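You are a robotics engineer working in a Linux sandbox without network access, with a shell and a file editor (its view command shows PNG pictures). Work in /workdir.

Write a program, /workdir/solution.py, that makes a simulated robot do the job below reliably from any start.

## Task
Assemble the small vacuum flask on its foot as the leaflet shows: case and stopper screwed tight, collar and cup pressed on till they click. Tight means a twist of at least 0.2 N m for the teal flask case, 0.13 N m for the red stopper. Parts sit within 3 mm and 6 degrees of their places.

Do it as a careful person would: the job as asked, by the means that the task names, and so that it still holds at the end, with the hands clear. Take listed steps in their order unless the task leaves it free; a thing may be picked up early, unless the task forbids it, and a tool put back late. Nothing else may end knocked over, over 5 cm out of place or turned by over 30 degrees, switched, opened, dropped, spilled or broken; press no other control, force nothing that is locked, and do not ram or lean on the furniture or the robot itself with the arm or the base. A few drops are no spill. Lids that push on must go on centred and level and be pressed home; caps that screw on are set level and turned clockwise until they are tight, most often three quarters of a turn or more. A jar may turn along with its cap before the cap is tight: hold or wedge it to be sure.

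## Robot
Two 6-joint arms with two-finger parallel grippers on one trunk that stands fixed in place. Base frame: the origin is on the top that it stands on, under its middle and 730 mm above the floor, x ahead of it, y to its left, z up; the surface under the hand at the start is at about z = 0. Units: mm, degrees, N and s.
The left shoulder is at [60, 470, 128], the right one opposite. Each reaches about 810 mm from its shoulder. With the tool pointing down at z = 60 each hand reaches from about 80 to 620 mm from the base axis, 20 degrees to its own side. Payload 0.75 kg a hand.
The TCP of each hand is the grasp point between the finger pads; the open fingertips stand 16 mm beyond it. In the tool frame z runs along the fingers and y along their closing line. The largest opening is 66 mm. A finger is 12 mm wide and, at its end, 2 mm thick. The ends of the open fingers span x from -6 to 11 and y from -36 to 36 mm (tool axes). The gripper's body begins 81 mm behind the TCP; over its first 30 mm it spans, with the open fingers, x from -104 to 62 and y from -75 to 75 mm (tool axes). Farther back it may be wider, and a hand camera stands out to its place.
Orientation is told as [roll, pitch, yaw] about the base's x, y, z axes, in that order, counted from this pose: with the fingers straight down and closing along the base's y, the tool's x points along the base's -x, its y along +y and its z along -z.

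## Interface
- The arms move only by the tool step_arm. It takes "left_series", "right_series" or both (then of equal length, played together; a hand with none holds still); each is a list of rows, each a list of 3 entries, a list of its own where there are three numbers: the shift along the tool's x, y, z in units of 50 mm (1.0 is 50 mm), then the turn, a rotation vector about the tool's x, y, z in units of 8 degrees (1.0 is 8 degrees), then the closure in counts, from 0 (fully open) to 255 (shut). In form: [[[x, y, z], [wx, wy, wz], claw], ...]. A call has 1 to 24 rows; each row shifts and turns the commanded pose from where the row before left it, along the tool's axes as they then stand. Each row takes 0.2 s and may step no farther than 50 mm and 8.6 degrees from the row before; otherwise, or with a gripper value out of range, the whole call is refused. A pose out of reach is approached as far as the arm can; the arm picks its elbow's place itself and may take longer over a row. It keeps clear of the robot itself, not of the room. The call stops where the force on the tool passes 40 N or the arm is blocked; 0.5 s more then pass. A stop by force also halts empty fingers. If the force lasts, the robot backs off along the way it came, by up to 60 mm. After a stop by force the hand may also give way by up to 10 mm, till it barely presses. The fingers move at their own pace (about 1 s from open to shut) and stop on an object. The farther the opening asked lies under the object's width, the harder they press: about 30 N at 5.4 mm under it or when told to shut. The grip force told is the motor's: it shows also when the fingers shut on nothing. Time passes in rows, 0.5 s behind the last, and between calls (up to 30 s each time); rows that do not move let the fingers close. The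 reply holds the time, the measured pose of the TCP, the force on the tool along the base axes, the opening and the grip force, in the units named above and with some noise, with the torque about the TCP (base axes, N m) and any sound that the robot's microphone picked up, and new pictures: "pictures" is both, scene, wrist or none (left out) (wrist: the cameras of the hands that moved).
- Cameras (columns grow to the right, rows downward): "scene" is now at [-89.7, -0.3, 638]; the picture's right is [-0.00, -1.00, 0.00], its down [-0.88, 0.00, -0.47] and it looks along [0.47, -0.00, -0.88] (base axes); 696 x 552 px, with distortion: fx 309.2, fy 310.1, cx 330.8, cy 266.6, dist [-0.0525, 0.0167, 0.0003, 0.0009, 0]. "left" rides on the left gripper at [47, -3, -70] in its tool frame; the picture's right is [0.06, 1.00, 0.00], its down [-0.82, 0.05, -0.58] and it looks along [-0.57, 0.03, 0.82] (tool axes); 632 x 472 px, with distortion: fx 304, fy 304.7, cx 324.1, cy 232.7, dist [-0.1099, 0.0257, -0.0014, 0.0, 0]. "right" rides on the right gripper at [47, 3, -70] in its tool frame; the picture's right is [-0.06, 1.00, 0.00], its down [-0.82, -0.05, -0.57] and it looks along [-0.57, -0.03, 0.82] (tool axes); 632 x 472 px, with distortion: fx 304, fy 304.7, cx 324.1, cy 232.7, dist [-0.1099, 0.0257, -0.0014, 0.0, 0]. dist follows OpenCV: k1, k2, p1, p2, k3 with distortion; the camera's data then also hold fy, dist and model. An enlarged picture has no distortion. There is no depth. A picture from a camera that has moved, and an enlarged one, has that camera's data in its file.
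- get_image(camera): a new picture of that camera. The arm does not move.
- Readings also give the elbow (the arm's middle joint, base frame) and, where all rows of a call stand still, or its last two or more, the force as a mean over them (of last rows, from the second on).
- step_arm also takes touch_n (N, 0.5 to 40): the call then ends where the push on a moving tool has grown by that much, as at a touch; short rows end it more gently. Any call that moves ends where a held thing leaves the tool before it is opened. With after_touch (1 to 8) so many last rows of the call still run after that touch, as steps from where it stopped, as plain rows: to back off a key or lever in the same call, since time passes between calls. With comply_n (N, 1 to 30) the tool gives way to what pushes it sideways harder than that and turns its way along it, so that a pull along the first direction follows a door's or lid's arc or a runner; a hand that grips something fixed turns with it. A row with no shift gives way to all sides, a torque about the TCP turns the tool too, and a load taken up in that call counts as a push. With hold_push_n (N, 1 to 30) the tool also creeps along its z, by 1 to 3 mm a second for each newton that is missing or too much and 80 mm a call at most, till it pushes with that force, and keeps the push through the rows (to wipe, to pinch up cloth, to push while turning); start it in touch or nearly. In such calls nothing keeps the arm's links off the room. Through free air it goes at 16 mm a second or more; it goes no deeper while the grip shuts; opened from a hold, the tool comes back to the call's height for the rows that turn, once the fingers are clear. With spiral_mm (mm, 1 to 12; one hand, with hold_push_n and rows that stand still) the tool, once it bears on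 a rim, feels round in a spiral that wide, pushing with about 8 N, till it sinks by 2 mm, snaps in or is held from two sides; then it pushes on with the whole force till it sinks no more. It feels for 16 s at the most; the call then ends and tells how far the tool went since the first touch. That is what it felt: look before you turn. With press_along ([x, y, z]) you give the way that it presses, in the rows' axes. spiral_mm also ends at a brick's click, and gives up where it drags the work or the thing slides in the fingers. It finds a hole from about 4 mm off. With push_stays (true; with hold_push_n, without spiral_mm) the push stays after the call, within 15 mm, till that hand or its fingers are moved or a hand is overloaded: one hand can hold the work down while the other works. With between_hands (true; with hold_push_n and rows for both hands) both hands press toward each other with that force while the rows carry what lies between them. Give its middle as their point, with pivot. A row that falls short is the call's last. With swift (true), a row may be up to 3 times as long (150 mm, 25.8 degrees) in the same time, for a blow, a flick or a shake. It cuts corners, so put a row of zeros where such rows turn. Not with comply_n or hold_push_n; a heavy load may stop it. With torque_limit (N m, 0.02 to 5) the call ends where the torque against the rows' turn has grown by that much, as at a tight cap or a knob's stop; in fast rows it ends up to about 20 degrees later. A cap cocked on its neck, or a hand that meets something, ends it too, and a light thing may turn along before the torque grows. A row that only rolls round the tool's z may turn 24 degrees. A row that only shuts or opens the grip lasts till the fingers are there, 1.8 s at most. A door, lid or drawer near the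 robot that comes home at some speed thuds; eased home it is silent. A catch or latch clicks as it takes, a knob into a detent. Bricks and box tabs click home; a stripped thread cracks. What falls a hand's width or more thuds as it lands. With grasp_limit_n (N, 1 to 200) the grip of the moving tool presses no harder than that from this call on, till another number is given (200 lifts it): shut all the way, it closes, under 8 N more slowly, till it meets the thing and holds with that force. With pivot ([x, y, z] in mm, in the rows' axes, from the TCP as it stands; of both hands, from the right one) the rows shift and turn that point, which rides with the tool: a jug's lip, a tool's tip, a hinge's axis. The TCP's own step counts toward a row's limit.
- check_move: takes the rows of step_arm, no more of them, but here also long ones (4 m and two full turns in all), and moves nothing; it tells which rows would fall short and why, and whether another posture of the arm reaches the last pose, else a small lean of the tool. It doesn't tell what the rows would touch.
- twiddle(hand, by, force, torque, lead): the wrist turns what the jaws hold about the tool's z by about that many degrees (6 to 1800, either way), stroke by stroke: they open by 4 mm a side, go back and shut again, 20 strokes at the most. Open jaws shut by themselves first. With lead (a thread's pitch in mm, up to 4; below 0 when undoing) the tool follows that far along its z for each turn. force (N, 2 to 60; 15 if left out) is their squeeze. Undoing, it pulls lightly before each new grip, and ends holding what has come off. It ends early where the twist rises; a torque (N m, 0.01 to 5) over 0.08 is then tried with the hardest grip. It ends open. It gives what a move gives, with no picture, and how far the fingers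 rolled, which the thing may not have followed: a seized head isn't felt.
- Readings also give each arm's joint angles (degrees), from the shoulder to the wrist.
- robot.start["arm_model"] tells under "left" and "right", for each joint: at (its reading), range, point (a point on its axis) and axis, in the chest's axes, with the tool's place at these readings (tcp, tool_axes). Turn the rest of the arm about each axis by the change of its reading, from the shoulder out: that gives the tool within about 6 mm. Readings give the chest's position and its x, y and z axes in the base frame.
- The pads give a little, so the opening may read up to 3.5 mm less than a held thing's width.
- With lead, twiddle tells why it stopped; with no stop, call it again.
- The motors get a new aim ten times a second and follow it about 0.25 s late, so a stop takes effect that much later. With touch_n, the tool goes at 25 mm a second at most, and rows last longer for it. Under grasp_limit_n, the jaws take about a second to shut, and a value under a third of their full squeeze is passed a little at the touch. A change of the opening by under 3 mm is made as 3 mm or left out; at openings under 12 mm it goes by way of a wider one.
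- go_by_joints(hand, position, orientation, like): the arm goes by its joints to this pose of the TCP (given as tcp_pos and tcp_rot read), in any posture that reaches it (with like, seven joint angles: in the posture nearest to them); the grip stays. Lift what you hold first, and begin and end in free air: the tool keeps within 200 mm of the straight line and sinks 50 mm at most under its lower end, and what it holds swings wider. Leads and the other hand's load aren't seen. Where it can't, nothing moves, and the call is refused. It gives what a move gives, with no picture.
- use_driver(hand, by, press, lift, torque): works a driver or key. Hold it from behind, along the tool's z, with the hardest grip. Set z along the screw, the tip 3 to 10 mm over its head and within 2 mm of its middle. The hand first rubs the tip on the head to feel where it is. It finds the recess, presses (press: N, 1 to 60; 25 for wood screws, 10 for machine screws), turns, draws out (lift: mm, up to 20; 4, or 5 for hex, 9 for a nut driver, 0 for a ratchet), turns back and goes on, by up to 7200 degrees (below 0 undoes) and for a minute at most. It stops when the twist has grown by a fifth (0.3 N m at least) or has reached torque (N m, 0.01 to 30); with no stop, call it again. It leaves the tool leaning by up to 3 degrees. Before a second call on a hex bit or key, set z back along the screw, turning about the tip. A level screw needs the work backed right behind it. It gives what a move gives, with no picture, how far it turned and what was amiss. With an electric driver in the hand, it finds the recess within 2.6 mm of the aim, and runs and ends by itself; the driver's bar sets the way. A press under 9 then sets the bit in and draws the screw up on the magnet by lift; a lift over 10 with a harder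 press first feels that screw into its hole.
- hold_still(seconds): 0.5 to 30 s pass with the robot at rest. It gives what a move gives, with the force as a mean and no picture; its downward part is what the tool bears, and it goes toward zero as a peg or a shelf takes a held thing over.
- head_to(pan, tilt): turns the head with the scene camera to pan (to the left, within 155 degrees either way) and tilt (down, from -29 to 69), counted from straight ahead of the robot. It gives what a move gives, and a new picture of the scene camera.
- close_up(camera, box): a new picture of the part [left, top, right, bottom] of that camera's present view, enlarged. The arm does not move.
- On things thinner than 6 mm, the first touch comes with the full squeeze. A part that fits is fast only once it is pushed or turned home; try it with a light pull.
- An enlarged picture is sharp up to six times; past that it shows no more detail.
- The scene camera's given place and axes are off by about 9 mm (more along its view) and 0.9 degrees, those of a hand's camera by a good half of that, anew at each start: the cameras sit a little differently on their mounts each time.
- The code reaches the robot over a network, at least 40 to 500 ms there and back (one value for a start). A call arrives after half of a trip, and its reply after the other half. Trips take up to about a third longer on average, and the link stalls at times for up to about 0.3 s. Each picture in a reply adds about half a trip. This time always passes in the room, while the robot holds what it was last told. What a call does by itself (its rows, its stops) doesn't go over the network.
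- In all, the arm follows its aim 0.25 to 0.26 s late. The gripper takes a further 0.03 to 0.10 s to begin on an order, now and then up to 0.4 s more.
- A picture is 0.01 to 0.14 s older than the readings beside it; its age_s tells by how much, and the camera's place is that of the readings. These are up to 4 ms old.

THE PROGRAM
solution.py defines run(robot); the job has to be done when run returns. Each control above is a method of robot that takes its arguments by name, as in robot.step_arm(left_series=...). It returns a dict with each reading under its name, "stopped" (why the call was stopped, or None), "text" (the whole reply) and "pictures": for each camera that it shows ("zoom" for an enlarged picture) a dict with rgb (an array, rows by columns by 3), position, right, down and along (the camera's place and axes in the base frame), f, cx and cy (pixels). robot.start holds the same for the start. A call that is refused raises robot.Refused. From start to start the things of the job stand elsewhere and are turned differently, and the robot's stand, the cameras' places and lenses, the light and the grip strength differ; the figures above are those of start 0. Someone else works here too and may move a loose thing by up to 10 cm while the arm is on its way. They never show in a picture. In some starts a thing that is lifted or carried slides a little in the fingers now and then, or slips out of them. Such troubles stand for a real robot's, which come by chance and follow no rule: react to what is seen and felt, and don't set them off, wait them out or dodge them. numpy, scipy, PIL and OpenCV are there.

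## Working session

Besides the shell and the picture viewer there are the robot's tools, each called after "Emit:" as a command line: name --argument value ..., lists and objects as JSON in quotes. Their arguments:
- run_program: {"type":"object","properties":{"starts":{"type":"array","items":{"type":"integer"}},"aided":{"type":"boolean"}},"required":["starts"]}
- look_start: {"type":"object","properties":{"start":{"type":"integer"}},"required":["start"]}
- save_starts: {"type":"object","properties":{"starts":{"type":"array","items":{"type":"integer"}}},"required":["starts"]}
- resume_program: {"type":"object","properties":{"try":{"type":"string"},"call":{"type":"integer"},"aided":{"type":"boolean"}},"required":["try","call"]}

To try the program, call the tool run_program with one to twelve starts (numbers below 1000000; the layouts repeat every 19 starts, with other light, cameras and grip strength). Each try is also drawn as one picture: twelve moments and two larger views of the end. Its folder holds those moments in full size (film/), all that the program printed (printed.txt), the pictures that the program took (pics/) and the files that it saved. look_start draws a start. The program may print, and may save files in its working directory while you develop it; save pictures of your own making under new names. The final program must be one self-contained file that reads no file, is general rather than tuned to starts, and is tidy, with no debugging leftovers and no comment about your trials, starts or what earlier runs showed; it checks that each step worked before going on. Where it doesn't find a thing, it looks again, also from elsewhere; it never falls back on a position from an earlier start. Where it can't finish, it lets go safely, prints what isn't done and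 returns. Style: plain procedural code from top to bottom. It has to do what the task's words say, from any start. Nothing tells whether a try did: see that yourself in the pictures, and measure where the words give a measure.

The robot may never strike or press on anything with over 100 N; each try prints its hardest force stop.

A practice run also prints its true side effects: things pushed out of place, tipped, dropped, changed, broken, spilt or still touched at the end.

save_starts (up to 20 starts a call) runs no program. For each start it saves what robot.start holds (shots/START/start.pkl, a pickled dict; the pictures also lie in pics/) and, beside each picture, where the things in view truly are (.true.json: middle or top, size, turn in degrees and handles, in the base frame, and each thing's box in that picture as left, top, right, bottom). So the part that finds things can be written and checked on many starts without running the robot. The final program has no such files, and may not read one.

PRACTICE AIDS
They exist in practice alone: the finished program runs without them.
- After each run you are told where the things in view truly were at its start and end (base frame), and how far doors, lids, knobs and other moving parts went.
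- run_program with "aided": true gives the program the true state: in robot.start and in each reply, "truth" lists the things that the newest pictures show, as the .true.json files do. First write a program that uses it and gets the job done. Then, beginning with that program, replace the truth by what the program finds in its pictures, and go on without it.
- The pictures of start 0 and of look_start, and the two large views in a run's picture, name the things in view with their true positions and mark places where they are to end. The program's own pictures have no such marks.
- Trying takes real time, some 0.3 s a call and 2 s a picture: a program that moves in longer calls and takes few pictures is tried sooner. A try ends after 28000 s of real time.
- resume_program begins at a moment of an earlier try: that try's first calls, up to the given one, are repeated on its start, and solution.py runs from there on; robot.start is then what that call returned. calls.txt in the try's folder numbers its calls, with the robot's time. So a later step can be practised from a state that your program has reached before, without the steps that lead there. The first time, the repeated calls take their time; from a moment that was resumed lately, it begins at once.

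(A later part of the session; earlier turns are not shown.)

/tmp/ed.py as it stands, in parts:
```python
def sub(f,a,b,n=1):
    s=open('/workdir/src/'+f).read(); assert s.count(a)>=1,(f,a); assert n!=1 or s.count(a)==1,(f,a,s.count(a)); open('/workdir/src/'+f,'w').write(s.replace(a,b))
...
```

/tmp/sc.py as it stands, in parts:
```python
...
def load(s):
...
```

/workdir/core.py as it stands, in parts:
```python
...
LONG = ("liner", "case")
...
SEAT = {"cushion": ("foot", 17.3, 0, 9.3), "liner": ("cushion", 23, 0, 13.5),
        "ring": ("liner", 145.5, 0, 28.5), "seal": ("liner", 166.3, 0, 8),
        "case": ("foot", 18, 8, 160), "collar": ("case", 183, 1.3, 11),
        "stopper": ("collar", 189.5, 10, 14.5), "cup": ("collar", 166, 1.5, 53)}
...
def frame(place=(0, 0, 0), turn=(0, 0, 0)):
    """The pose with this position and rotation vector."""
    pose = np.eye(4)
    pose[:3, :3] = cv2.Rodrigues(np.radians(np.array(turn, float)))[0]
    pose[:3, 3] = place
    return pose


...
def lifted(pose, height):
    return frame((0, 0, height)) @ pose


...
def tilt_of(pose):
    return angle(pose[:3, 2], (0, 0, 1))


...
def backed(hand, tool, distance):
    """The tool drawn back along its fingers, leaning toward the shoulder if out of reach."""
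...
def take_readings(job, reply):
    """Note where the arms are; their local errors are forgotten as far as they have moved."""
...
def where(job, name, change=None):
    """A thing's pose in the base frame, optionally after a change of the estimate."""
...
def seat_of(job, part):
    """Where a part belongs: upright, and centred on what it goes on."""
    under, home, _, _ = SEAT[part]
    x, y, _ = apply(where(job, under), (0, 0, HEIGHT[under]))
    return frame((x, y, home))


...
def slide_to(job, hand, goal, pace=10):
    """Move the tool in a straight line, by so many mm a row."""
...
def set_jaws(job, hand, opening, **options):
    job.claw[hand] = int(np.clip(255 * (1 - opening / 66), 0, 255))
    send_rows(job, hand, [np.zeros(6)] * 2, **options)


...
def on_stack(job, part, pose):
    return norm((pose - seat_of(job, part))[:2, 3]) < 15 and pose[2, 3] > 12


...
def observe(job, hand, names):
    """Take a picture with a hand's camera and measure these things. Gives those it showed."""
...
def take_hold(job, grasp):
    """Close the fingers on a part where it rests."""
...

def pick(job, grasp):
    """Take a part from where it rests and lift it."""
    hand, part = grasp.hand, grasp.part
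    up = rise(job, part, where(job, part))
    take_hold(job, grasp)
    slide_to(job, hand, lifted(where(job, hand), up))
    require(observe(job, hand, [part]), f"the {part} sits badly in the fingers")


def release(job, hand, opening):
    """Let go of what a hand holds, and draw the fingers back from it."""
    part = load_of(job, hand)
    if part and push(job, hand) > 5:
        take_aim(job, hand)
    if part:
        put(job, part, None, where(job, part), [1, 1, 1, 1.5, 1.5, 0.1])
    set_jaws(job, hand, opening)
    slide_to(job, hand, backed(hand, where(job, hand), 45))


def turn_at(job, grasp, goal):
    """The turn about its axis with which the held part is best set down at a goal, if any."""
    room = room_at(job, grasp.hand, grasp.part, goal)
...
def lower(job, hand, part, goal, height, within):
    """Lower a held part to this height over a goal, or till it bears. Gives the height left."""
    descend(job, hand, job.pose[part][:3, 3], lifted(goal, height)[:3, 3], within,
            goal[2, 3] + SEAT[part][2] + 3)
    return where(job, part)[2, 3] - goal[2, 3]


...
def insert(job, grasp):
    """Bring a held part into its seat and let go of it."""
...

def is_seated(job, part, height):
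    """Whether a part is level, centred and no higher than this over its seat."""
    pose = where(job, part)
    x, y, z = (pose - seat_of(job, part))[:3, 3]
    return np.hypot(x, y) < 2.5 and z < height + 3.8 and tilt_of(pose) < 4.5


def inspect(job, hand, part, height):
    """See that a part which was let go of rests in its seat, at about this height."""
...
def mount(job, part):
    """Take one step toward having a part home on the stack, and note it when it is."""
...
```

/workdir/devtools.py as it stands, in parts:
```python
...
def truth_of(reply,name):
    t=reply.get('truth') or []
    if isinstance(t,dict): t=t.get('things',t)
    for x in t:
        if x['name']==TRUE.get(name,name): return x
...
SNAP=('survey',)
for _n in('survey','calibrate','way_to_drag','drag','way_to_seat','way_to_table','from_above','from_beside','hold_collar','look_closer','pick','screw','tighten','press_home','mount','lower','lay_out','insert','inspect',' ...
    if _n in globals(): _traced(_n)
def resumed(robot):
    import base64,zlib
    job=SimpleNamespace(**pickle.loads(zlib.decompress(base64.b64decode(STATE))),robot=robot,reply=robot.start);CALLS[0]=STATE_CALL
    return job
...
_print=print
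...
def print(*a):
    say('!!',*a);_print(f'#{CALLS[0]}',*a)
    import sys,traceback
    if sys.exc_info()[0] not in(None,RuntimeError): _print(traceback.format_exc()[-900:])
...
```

```bash
cd /workdir; cat > /tmp/e1.py <<'E'
exec(open('/tmp/ed.py').read())
sub('80_steps.py','''    set_jaws(job, hand, opening)
    slide_to(job, hand, backed(hand, where(job, hand), 45))
''','''    set_jaws(job, hand, opening)
    if part in LONG and tilt_of(where(job, part)) < 30:
        # Drawn straight back, a finger that brushed it or its handle would tip it.
        slide_to(job, hand, lifted(where(job, hand), 25), 6)
    slide_to(job, hand, backed(hand, where(job, hand), 45))
''')
sub('80_steps.py','''def is_seated(job, part, height):''','''def straighten(job, grasp):
    """Stand a leaning case upright; if it were lifted off, the foot might come along."""
    hand, part, loose = grasp.hand, grasp.part, SEAT[grasp.part][2]
    take_hold(job, grasp)
    pose, seat = where(job, part), seat_of(job, part)
    lean = Rotation.align_vectors([(0, 0, 1)], [pose[:3, 2]])[0].as_rotvec(degrees=True)
    goal = frame(lifted(seat, loose + 2)[:3, 3], lean) @ frame(-pose[:3, 3]) @ pose
    slide_to(job, hand, goal @ inv(job.pose[part]), 3)
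    observe(job, hand, [part, "foot"])
    lower(job, hand, part, seat, loose - 1, 0.8)
    release(job, hand, grasp.opening)
    inspect(job, hand, part, loose)


def is_seated(job, part, height):''')
sub('80_steps.py','''        pick(job, grasp)
        insert(job, grasp)
''','''        if part == "case" and on_stack(job, part, where(job, part)):
            straighten(job, grasp)
        else:
            pick(job, grasp)
            insert(job, grasp)
''')
E
python3 /tmp/e1.py; sed -i "s/'way_to_drag','drag',/'drag','straighten',/" devtools.py; ./build.sh devtools.py; python3 mkstate.py runs/046_start44/state260.pkl 260; cat > /tmp/probe4.py <<'E'

def run(robot):
    job=resumed(robot);take_readings(job,robot.start)
    def show(tag):
        r=job.reply
        _print(tag,[(x['name'][-4:],x['centre'],x['yaw'],x['tilt']) for x in (truth_of(r,'case'),truth_of(r,'foot')) if x])
    mount(job,'case');show('end')
E
cat core.py devtools.py /tmp/state.py /tmp/probe4.py > solution.py; python3 - <<'E'
import pickle
s=pickle.load(open('/workdir/runs/046_start44/state260.pkl','rb'));print(s['parent'],s['pose']['case'].round(2))
E
```

```text
{'left camera': 'left', 'right camera': 'right', 'scene camera': None, 'case': 'foot', 'foot': None, 'stand': None, 'cup': None, 'liner': 'cushion', 'collar': None, 'seal': 'liner', 'cushion': 'foot', 'ring': 'liner', 'stopper': None} [[ 9.900e-01  0.000e+00  1.300e-01  3.240e+00]
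 [ 2.000e-02  9.900e-01 -1.400e-01 -5.000e-02]
 [-1.300e-01  1.400e-01  9.800e-01  3.047e+01]
 [ 0.000e+00  0.000e+00  0.000e+00  1.000e+00]]
```

Emit:
resume_program --try "046_start44" --call 260 --aided true

```text
start 44: the program crashed; ended at 474 s after 34 calls; force stops 0; side effects: none; picture: runs/048_start44/film.png
truly, at the start (base frame, mm): black liner cushion middle [161.0, 31.0, 10.0], turned -119.0 degrees; silvered glass liner middle [383.0, 282.0, 24.0], turned -74.0 degrees; orange shoulder ring middle [449.0, 80.0, 7.0], turned 98.0 degrees; white mouth seal middle [209.0, 132.0, 6.0], turned -146.0 degrees; teal flask case middle [443.0, -162.0, 24.0], turned -166.0 degrees; cream pouring collar middle [129.0, 101.0, 11.0], turned -7.0 degrees; red stopper middle [192.0, -141.0, 15.0], turned 27.0 degrees; cream cup middle [212.0, -241.0, 29.0], turned -19.0 degrees; flask foot middle [300.0, 30.0, 16.0], turned -90.0 degrees; flask leaflet middle [624.0, 30.0, 133.0], turned -90.0 degrees
truly, at the end (base frame, mm): teal flask case middle [334.0, 11.0, 118.0], turned -124.0 degrees; cream pouring collar middle [129.0, 101.0, 11.0], turned -7.0 degrees; red stopper middle [192.0, -141.0, 15.0], turned 27.0 degrees; cream cup middle [212.0, -241.0, 29.0], turned -19.0 degrees; burnt flower die middle [270.0, 640.0, 16.0], turned -90.0 degrees; silver foil guide middle [310.0, 820.0, 40.0], turned -90.0 degrees; black die frame middle [310.0, 820.0, 29.0], turned -90.0 degrees
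Traceback (most recent call last):
  File "solution.py", line 2149, in run
    mount(job,'case');show('end')
    ~~~~~^^^^^^^^^^^^
  File "solution.py", line 2107, in g
    r=f(job,*a,**k)
  File "solution.py", line 1965, in mount
    straighten(job, grasp)
    ~~~~~~~~~~^^^^^^^^^^^^
  File "solution.py", line 2107, in g
    r=f(job,*a,**k)
  File "solution.py", line 1833, in straighten
    inspect(job, hand, part, loose)
    ~~~~~~~^^^^^^^^^^^^^^^^^^^^^^^^
  File "solution.py", line 2107, in g
    r=f(job,*a,**k)
  File "solution.py", line 1849, in inspect
    require(seen_closely(job, part), f"the {part} is not in its seat")
    ~~~~~~~^^^^^^^^^^^^^^^^^^^^^^^^^^^^^^^^^^^^^^^^^^^^^^^^^^^^^^^^^^^
  File "solution.py", line 938, in require
    raise RuntimeError(trouble)
RuntimeError: the case is not in its seat
```

```bash
cd /workdir; ls; wc -l src/*.py; cat build.sh; ls runs | tail -8; cat runs/048_start44/dev.txt | tail -80
```

```text
__pycache__
build.sh
core.py
dev
devtools.py
fing.py
lib0.py
meas.py
mkstate.py
mont.py
pics
plate.py
runs
shots
solution.py
src
start0
sysid.py
sysid2.py
  216 src/10_geometry.py
  189 src/20_estimate.py
  314 src/30_outline.py
  213 src/40_find.py
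  188 src/50_motion.py
  347 src/60_plan.py
  194 src/70_look.py
  374 src/80_steps.py
 2035 total
#!/bin/sh
# usage: build.sh [extra files...]
cd /workdir; cat src/[0-9]*.py > core.py; cat core.py "$@" > solution.py; python3 -m py_compile solution.py
046_start43
046_start44
046_start45
046_start46
046_start57
046_start59
047_start44
048_start44
> mount case
SEATED case 8 False [ 3.2 -0.1 12.3] 11.0 ([320.0, 27.0, 117.0], 11)
> way_to_seat case
< way_to_seat part=case tilt=-60 width=59 shut=0 opening=66 back=90 cost=0.8 hand=right turn=310 cpu 3.4
> straighten
  #261 417.2s step_arm r {'right_series': 2} at [ 249.3 -470.8  279.1] F [2.8, 0.3, 1.3] open 66.0 grip 0.1  
  #262 420.8s step_arm r {'right_series': 15} at [370.6 -59.8 195.2] F [-4.4, -2.6, -0.3] open 66.0 grip 0.0  
    001@263 right case share 0.77 n 522 surprise 1.7 step [-1.98  1.24  2.68  0.04  0.2   0.  ] sd [2.47 2.24 1.76] est-true [-13.72  -9.49   2.69] tilt 11.2/11
  #264 423.1s step_arm r {'right_series': 3} at [358.6 -41.2 190.2] F [2.4, 2.0, 1.3] open 66.0 grip 0.0  
    002@265 right case share 0.79 n 518 surprise 1.2 step [ 0.3  -0.32  0.36  0.01  0.04  0.  ] sd [0.49 0.48 0.77] est-true [-13.16  -9.79   1.8 ] tilt 11.1/11
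  #266 426.2s step_arm r {'right_series': 7} at [315.8   7.6 173. ] F [2.4, 1.8, 1.4] open 66.0 grip 0.0  
  #267 427.0s step_arm r {'right_series': 1} at [316.    8.5 172.6] F [0.2, 0.2, 2.4] open 66.0 grip 0.1  
  #268 427.8s step_arm r {'right_series': 1} at [315.9   8.8 172.2] F [0.5, 0.2, 3.5] open 66.0 grip 0.1  
  #269 428.6s step_arm r {'right_series': 1} at [316.3   9.3 172. ] F [1.2, -0.1, 4.9] open 66.0 grip 0.1  
  #270 429.4s step_arm r {'right_series': 1} at [316.1   9.2 171.4] F [1.1, 0.1, 8.1] open 66.0 grip 0.0  
  #271 430.2s step_arm r {'right_series': 1} at [315.7   8.  170.9] F [0.3, -2.6, 9.2] open 66.0 grip 0.0  
  #272 431.1s go_by_joints r {} at [315.5   8.  171.4] F [0.2, -1.2, 1.4] open 66.0 grip 0.0  
  #273 431.9s step_arm r {'right_series': 1} at [315.6   7.8 172. ] F [-1.8, -1.2, -1.2] open 66.0 grip 0.2  
  #274 433.6s step_arm r {'right_series': 2, 'grasp_limit_n': 200} at [316.2   7.8 172.5] F [-0.3, -0.2, 0.5] open 57.2 grip 32.7  
    003@275 right case share 0.72 n 482 surprise 1.4 step [ 1.14 -0.7   0.16 -0.35 -0.19 -0.06] sd [2.51 3.52 0.55] est-true [-13.39 -10.11   0.69] tilt 10.9/11
  #276 439.6s step_arm r {'right_series': 10} at seat+[ 0.3  1.3 16.7] 0.3deg F [1.2, -0.5, 2.1] open 57.2 grip 32.5  
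    004@277 right case share 0.68 n 481 surprise 0.6 step [ 0.04 -0.02  0.21 -0.01  0.04 -0.01] sd [0.28 0.29 0.43] est-true [-13.62 -10.75   1.03] tilt 0.2/0
    005@277 right foot share 0.83 n 168 surprise 0.8 step [ 0.04  0.16 -0.64  0.01 -0.01  0.01] sd [0.78 0.63 0.64] est-true [ -6.89  -1.62 -11.51] tilt 0.2/0
> lower right case 7 0.8
  #278 443.6s step_arm r {'right_series': 1} at seat+[ 0.2  1.4 17.5] 0.2deg F [0.6, 0.5, 0.4] open 57.2 grip 32.8  
  #279 444.4s step_arm r {'right_series': 1} at seat+[ 0.5  1.1 17.5] 0.2deg F [0.8, 0.9, 1.8] open 57.2 grip 32.8  
  #280 445.2s step_arm r {'right_series': 1} at seat+[ 0.4  1.1 17.6] 0.4deg F [2.0, 3.2, 1.5] open 57.2 grip 32.5  
  #281 446.0s step_arm r {'right_series': 1} at seat+[ 0.1 -0.  17.3] 0.4deg F [1.3, 1.9, 3.2] open 57.2 grip 33.0  
  #282 446.8s step_arm r {'right_series': 1} at seat+[ 0.1 -0.2 17.3] 0.4deg F [1.6, 1.9, 4.1] open 57.2 grip 33.1  
  #283 447.5s step_arm r {'right_series': 1} at seat+[ 0.3 -0.2 17.2] 0.3deg F [1.5, -0.1, 5.8] open 57.2 grip 33.3  
< lower 17.19219088870338 cpu 0.0
  #284 448.4s go_by_joints r {} at seat+[ 0.1 -0.3 17.3] 0.3deg F [0.1, 1.6, 1.1] open 57.2 grip 32.8  
  #285 449.5s step_arm r {'right_series': 2} at [293.9  26.7 178.8] F [0.2, 0.4, 0.0] open 66.0 grip 0.1  
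  #286 451.1s step_arm r {'right_series': 5} at [294.3  26.1 199.5] F [-0.1, 0.4, -2.4] open 66.0 grip 0.2  
  #287 452.7s step_arm r {'right_series': 5} at [318.2  -2.8 221.4] F [-1.1, 0.2, -1.2] open 66.0 grip 0.1  
> inspect right case 8
    006@288 right foot share 0.34 n 244 surprise 0.5 step [ 0.2   0.06  0.15  0.02 -0.01 -0.04] sd [0.4  0.4  0.54] est-true [ -9.72   1.32 -13.72] tilt 0.2/22
    007@288 right case share 0.05 n 530 surprise 1.3 step [-0.39 -0.07  0.17  0.04 -1.16  0.01] sd [0.8  0.79 1.14] est-true [-43.1   18.09  -3.84] tilt 1.2/22
> seen_closely case
  #289 458.9s step_arm l {'left_series': 16} at [270.4  69.6 280.5] F [-1.3, 3.6, -1.2] open 27.0 grip 0.0  
    008@290 left  case share 0.22 n 483 surprise 3.4 step [ 1.28  1.36 -0.28 -2.56  1.52  0.04] sd [1.27 1.22 1.19] est-true [-37.31  23.53  -4.4 ] tilt 3.0/22
  #291 463.9s step_arm l {'left_series': 16} at [250.8 468.3 279.7] F [2.2, -0.7, 1.6] open 27.0 grip 0.1  
  #292 468.7s step_arm r {'right_series': 21} at [286.6 -15.4 277.2] F [-0.4, -0.9, -3.5] open 66.0 grip 0.1  
    009@293 right case share 0.15 n 507 surprise 1.7 step [ 0.32 -0.88 -0.7   1.27  0.52 -0.02] sd [1.41 1.38 1.2 ] est-true [-39.81  15.41  -4.72] tilt 1.4/22
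  #294 474.0s step_arm r {'right_series': 18} at [ 251.1 -469.2  279.9] F [1.3, 0.4, 1.5] open 66.0 grip 0.0  
< seen_closely False cpu 0.8
```

```bash
cd /workdir; cat src/80_steps.py
```

```text
# ---------------------------------------------------------------- taking and placing

def hover(job, grasp):
    """Bring the open fingers up to a part, looking at it twice on the way."""
    hand, part = grasp.hand, grasp.part

    def look():
        if not observe(job, hand, [part]):
            if not on_stack(job, part, where(job, part)):
                forget(job, part)
            raise RuntimeError(f"the {part} is not where it was")

    job.grasp = grasp
    set_jaws(job, hand, grasp.opening)
    travel(job, hand, backed(hand, tool_for(job, grasp), grasp.back))
    loosen(job, part, [2, 2, 0, 0, 0, 1])
    look()
    settle(job, hand, backed(hand, tool_for(job, grasp), grasp.back - 22), within=2.5)
    look()


def approach(job, grasp):
    """Bring the open fingers round a part."""
    hover(job, grasp)
    close_in(job, grasp.hand, tool_for(job, grasp))


def take_hold(job, grasp):
    """Close the fingers on a part where it rests."""
    hand, part = grasp.hand, grasp.part
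    approach(job, grasp)
    set_jaws(job, hand, grasp.shut, grasp_limit_n=SQUEEZE[part])
    job.held_width = job.opening[hand]
    require(0.7 * grasp.width < job.held_width < grasp.width + 3, f"the fingers missed the {part}")
    held = inv(where(job, hand)) @ spun(where(job, part), grasp.turn)
    held[1, 3] -= apply(held, grasp.tool[:3, 3])[1]
    put(job, part, hand, held, [0.5, 0.5, 0.4, 1, 1, 1.5])
    observe(job, hand, [part])


def pick(job, grasp):
    """Take a part from where it rests and lift it."""
    hand, part = grasp.hand, grasp.part
    up = rise(job, part, where(job, part))
    take_hold(job, grasp)
    slide_to(job, hand, lifted(where(job, hand), up))
    require(observe(job, hand, [part]), f"the {part} sits badly in the fingers")


def release(job, hand, opening):
    """Let go of what a hand holds, and draw the fingers back from it."""
    part = load_of(job, hand)
    if part and push(job, hand) > 5:
        take_aim(job, hand)
    if part:
        put(job, part, None, where(job, part), [1, 1, 1, 1.5, 1.5, 0.1])
    set_jaws(job, hand, opening)
    if part in LONG and tilt_of(where(job, part)) < 30:
        # Drawn straight back, a finger that brushed it or its handle would tip it.
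        slide_to(job, hand, lifted(where(job, hand), 25), 6)
    slide_to(job, hand, backed(hand, where(job, hand), 45))


def turn_at(job, grasp, goal):
    """The turn about its axis with which the held part is best set down at a goal, if any."""
    room = room_at(job, grasp.hand, grasp.part, goal)
    room.opening = grasp.opening
    return best_turn(job, grasp.hand, goal, inv(job.pose[grasp.part]), room, 45,
                     rise(job, grasp.part, goal))[1]


def lower(job, hand, part, goal, height, within):
    """Lower a held part to this height over a goal, or till it bears. Gives the height left."""
    descend(job, hand, job.pose[part][:3, 3], lifted(goal, height)[:3, 3], within,
            goal[2, 3] + SEAT[part][2] + 3)
    return where(job, part)[2, 3] - goal[2, 3]


def set_down(job, grasp, place):
    """Lower a held part onto the table, and leave it there to be found anew."""
    observe(job, grasp.hand, [grasp.part])
    lower(job, grasp.hand, grasp.part, place, 0, 10)
    release(job, grasp.hand, grasp.opening)
    park(job, grasp.hand)
    lose(job, grasp.part)


def drag(job, grasp, place):
    """Draw a part along the table, where it can't fall."""
    shift = (place - where(job, grasp.part))[:3, 3]
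    take_hold(job, grasp)
    slide_to(job, grasp.hand, frame(shift + [0, 0, 2]) @ where(job, grasp.hand), 6)
    set_down(job, grasp, place)


def lay_out(job, grasp, *wished):
    """Set a held part down on the table: as wished, or else as well as the hand can."""
    hand, part = grasp.hand, grasp.part
    tilts = (90, 80, 100, 70, 110) if part in LONG else (0, *ON_EDGE, 180, 30)
    others = (islice(spare_places(job, hand, part, tilt), 64) for tilt in tilts)
    for place in chain(wished, *others):
        turn = turn_at(job, grasp, lifted(place, 4))
        if turn is not None:
            tool = spun(place, turn) @ inv(job.pose[part])
            travel(job, hand, lifted(tool, 30))
            set_down(job, grasp, place)
            return
    raise RuntimeError(f"there is no place to put the {part} down")


def insert(job, grasp):
    """Bring a held part into its seat and let go of it."""
    hand, part = grasp.hand, grasp.part
    _, _, loose, free = SEAT[part]

    def best_side():
        turn = turn_at(job, grasp, seat_of(job, part))
        require(turn is not None, f"the {part} can't be brought to its seat as it is held")
        return turn

    def tool(height):
        return lifted(spun(seat_of(job, part), turn) @ inv(job.pose[part]), height)

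    def look():
        seen = observe(job, hand, [part, "foot", *job.done[-2:]])
        require(part in seen, f"the {part} sits badly in the fingers")
        return seen

    def down(height, within):
        return lower(job, hand, part, seat_of(job, part), height, within)

    top = ["foot", *job.done][-1]
    for _ in range(3):
        turn, held = best_side(), job.pose[part]
        peek(job, hand, tool(free + 5), top)
        require({"foot", *job.done[-2:]} & set(look()), f"the {top} is not where it was")
        if angle(held[:3, 2], job.pose[part][:3, 2]) > 5:
            turn = best_side()
        travel(job, hand, tool(free + 20))
        settle(job, hand, tool(free + 13), job.pose[part][:3, 3], 2.5)
        down(free + 5, 1.2)
        look()
        if tilt_of(where(job, part)) > 2.5:
            settle(job, hand, tool(free + 8), job.pose[part][:3, 3], 2.5)
        down(free + 1.5, 0.8)
        within = 1 if part in LONG else 0.5
        centre(job, hand, job.pose[part][:3, 3], seat_of(job, part)[:3, 3], within)
        if part == "case" and down(110, 1.5) < 115:
            look()
            slide_to(job, hand, tool(25), 8)
            look()
        # The finger inside the seal can meet the liner's rim before the seal is down.
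        if down(loose - 1, 1.2) < loose + (7.5 if part == "seal" else 5.5):
            release(job, hand, grasp.opening)
            inspect(job, hand, part, loose)
            return
        slide_to(job, hand, lifted(where(job, hand), rise(job, part, where(job, part))))
    raise RuntimeError(f"the {part} does not go into its seat")


def straighten(job, grasp):
    """Stand a leaning case upright; if it were lifted off, the foot might come along."""
    hand, part, loose = grasp.hand, grasp.part, SEAT[grasp.part][2]
    take_hold(job, grasp)
    pose, seat = where(job, part), seat_of(job, part)
    lean = Rotation.align_vectors([(0, 0, 1)], [pose[:3, 2]])[0].as_rotvec(degrees=True)
    goal = frame(lifted(seat, loose + 2)[:3, 3], lean) @ frame(-pose[:3, 3]) @ pose
    slide_to(job, hand, goal @ inv(job.pose[part]), 3)
    observe(job, hand, [part, "foot"])
    lower(job, hand, part, seat, loose - 1, 0.8)
    release(job, hand, grasp.opening)
    inspect(job, hand, part, loose)


def is_seated(job, part, height):
    """Whether a part is level, centred and no higher than this over its seat."""
    pose = where(job, part)
    x, y, z = (pose - seat_of(job, part))[:3, 3]
    return np.hypot(x, y) < 2.5 and z < height + 3.8 and tilt_of(pose) < 4.5


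def inspect(job, hand, part, height):
    """See that a part which was let go of rests in its seat, at about this height."""
    picture = photograph(job, hand)
    measure(job, picture, "foot")
    put_in_seat(job, part, height)
    if not track(job, picture, part, [3, 3, 4, 8, 8, 0]):
        require(seen_closely(job, part), f"the {part} is not in its seat")
    require(is_seated(job, part, height), f"the {part} sits askew")


# ---------------------------------------------------------------- making fast

# For the screwed parts: how deep the fingers reach down them, the jaws' opening, their
# squeeze, and the twist (N m) to end at.
SCREWED = {"case": (11, 62, 28, 0.3), "stopper": (9, 50, 20, 0.22)}
# How many catches have to have clicked in when a part is done.
CLICKS = {"collar": 1, "stopper": 1, "cup": 2}


def turn_down(job, hand, rows, pace, torque):
    """Turn what the fingers hold clockwise under a light push. True where the twist ended it."""
    for _ in range(0, rows, 20):
        steps = [np.array([0, 0, 0, 0, 0, pace])] * 20
        send_rows(job, hand, steps, hold_push_n=3, torque_limit=torque)
        if job.reply["stopped"]:
            return "torque" in job.reply["stopped"]
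    return False


def press(job, hand, force, **options):
    downward = (-where(job, hand)[2, :3]).tolist()
    send_rows(job, hand, [np.zeros(6)] * 10, hold_push_n=force, press_along=downward, **options)


def hold_collar(job, hand):
    """Grip the collar from the side and keep it down, as it would turn with the stopper."""
    approach(job, from_beside(job, hand, "collar", 11))
    set_jaws(job, hand, 0, grasp_limit_n=20)
    require(job.opening[hand] > 40, "the fingers missed the collar")
    press(job, hand, 3, push_stays=True)


def screw(job, grasp, squeeze, strokes, lowest=-np.inf):
    """Turn a part, stroke by stroke, till it is this low or its twist stops even a slow turn."""
    hand, part, clicks = grasp.hand, grasp.part, job.clicks
    torque, tight = SCREWED[part][3], False

    def tool():
        return spun(upright(part, where(job, part)), grasp.turn) @ grasp.tool

    hover(job, grasp)
    for _ in range(strokes):
        wound = np.r_[job.joints[hand][:5], -160 * JOINT_SIGN[hand][5]]
        follow(job, hand, joint_path(hand, job.joints[hand], wound, 35))
        loosen(job, part, [0.5, 0.5, 3, 0.3, 0.3, 0])
        require(part in observe(job, hand, ["foot", part]), f"the {part} is not where it was")
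        if upright(part, where(job, part))[2, 3] < SEAT[part][1] + lowest:
            break
        rolled = inv(tool()) @ where(job, hand)
        close_in(job, hand, spun(tool(), np.degrees(np.arctan2(rolled[1, 0], rolled[0, 0]))))
        set_jaws(job, hand, 0, grasp_limit_n=squeeze)
        require(job.opening[hand] > grasp.opening - 25, f"the fingers missed the {part}")
        tight = turn_down(job, hand, 60, 5, torque) and turn_down(job, hand, 20, 1, torque)
        take_aim(job, hand)
        set_jaws(job, hand, grasp.opening)
        # The fingers creep down as they turn, and must be clear before the wrist unwinds.
        slide_to(job, hand, lifted(where(job, hand), (tool() - where(job, hand))[2, 3] + 15))
        if tight or job.clicks < clicks:
            break
    slide_to(job, hand, backed(hand, where(job, hand), 30))
    require(job.clicks >= clicks, "the collar has sprung loose")
    return tight


def tighten(job, part):
    """Screw a part tight. The stopper is first run down lightly, so as not to cock the collar."""
    depth, opening, squeeze, _ = SCREWED[part]
    grasp = from_above(job, part, depth, opening, (0, 1.5, 3))
    hand, helper = grasp.hand, other_hand(grasp.hand)
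    if part == "stopper":
        screw(job, grasp, 11, 4, 1.5)
        park(job, hand)
        hold_collar(job, helper)
    require(screw(job, grasp, squeeze, 8), f"the {part} does not get tight")
    if part == "stopper":
        release(job, helper, 66)
    inspect(job, hand, part, 0)


def press_home(job, part):
    """Press on a part with both fingertips, harder and harder, till it clicks."""
    opening = 20 if part == "cup" else 42 if "stopper" in stacked(job) else 36
    grasp = from_above(job, part, -4, opening, (0, 10, -10, 20, -20))
    hand = grasp.hand
    approach(job, grasp)
    for force in (8, 16, 23, 30):
        if force < 20 or job.clicks < CLICKS[part]:
            press(job, hand, force)
    take_aim(job, hand)
    slide_to(job, hand, backed(hand, where(job, hand), 12))
    release(job, hand, 60)
    require(job.clicks >= CLICKS[part], f"the {part} did not click")
    inspect(job, hand, part, 0)
    park(job, hand)


# ---------------------------------------------------------------- the job

def mount(job, part):
    """Take one step toward having a part home on the stack, and note it when it is."""
    if not is_seated(job, part, SEAT[part][2]):
        grasp = way_to_seat(job, part)
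        if grasp is None:
            grasp, place = way_to_table(job, part)
            pick(job, grasp)
            lay_out(job, grasp, place)
            return
        place = way_to_drag(job, grasp)
        if place is not None:
            drag(job, grasp, place)
            return
        if part == "case" and on_stack(job, part, where(job, part)):
            straighten(job, grasp)
        else:
            pick(job, grasp)
            insert(job, grasp)
        park(job, grasp.hand)
    elif not seen_closely(job, part):
        lose(job, part)
        raise RuntimeError(f"the {part} is not in its seat")
    if job.clicks < CLICKS.get(part, 0):
        press_home(job, "collar" if part == "stopper" else part)
    if part in SCREWED:
        tighten(job, part)
    require(job.clicks >= CLICKS.get(part, 0), "the collar has sprung loose")
    job.done.append(part)


def clear_hands(job):
    """Put down what is held, open what is shut, and take both hands out of the way."""
    for hand in HANDS:
        part = load_of(job, hand)
        if part:
            pose = where(job, part)
            if on_stack(job, part, pose):
                slide_to(job, hand, lifted(where(job, hand), rise(job, part, pose)))
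            lay_out(job, job.grasp)
        elif job.claw[hand] == 255 and job.opening[hand] > 3:
            release(job, hand, job.opening[hand] + 12)
        park(job, hand)


def let_go(job):
    """As a last resort, lower what is still held till it bears, and open the fingers."""
    for hand in HANDS:
        with suppress(RuntimeError, job.robot.Refused):
            if load_of(job, hand):
                park(job, hand)
                for _ in range(100):
                    if push(job, hand) > 6:
                        break
                    sink(job, hand, 4)
                release(job, hand, 66)


def run(robot):
    job = new_job(robot)
    for hand in HANDS:
        find_fingers(job, hand)
    aim_head(job)
    for _ in range(40):
        try:
            clear_hands(job)
            if len(job.failed) > 14:
                break
            survey(job)
            if len(job.done) == len(PARTS):
                print("The flask is assembled.")
                return
            if "foot" not in job.pose:
                hunt(job, "foot")
            for hand in HANDS:
                if hand not in job.calibrated:
                    calibrate(job, hand)
            part = PARTS[len(job.done)]
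            if part not in job.pose:
                hunt(job, part)
            mount(job, part)
        except Exception as trouble:
            print(f"Trouble: {trouble}.")
            job.failed.append(job.grasp)
    let_go(job)
    print("Not done: " + ", ".join(PARTS[len(job.done):]) + ".")
```

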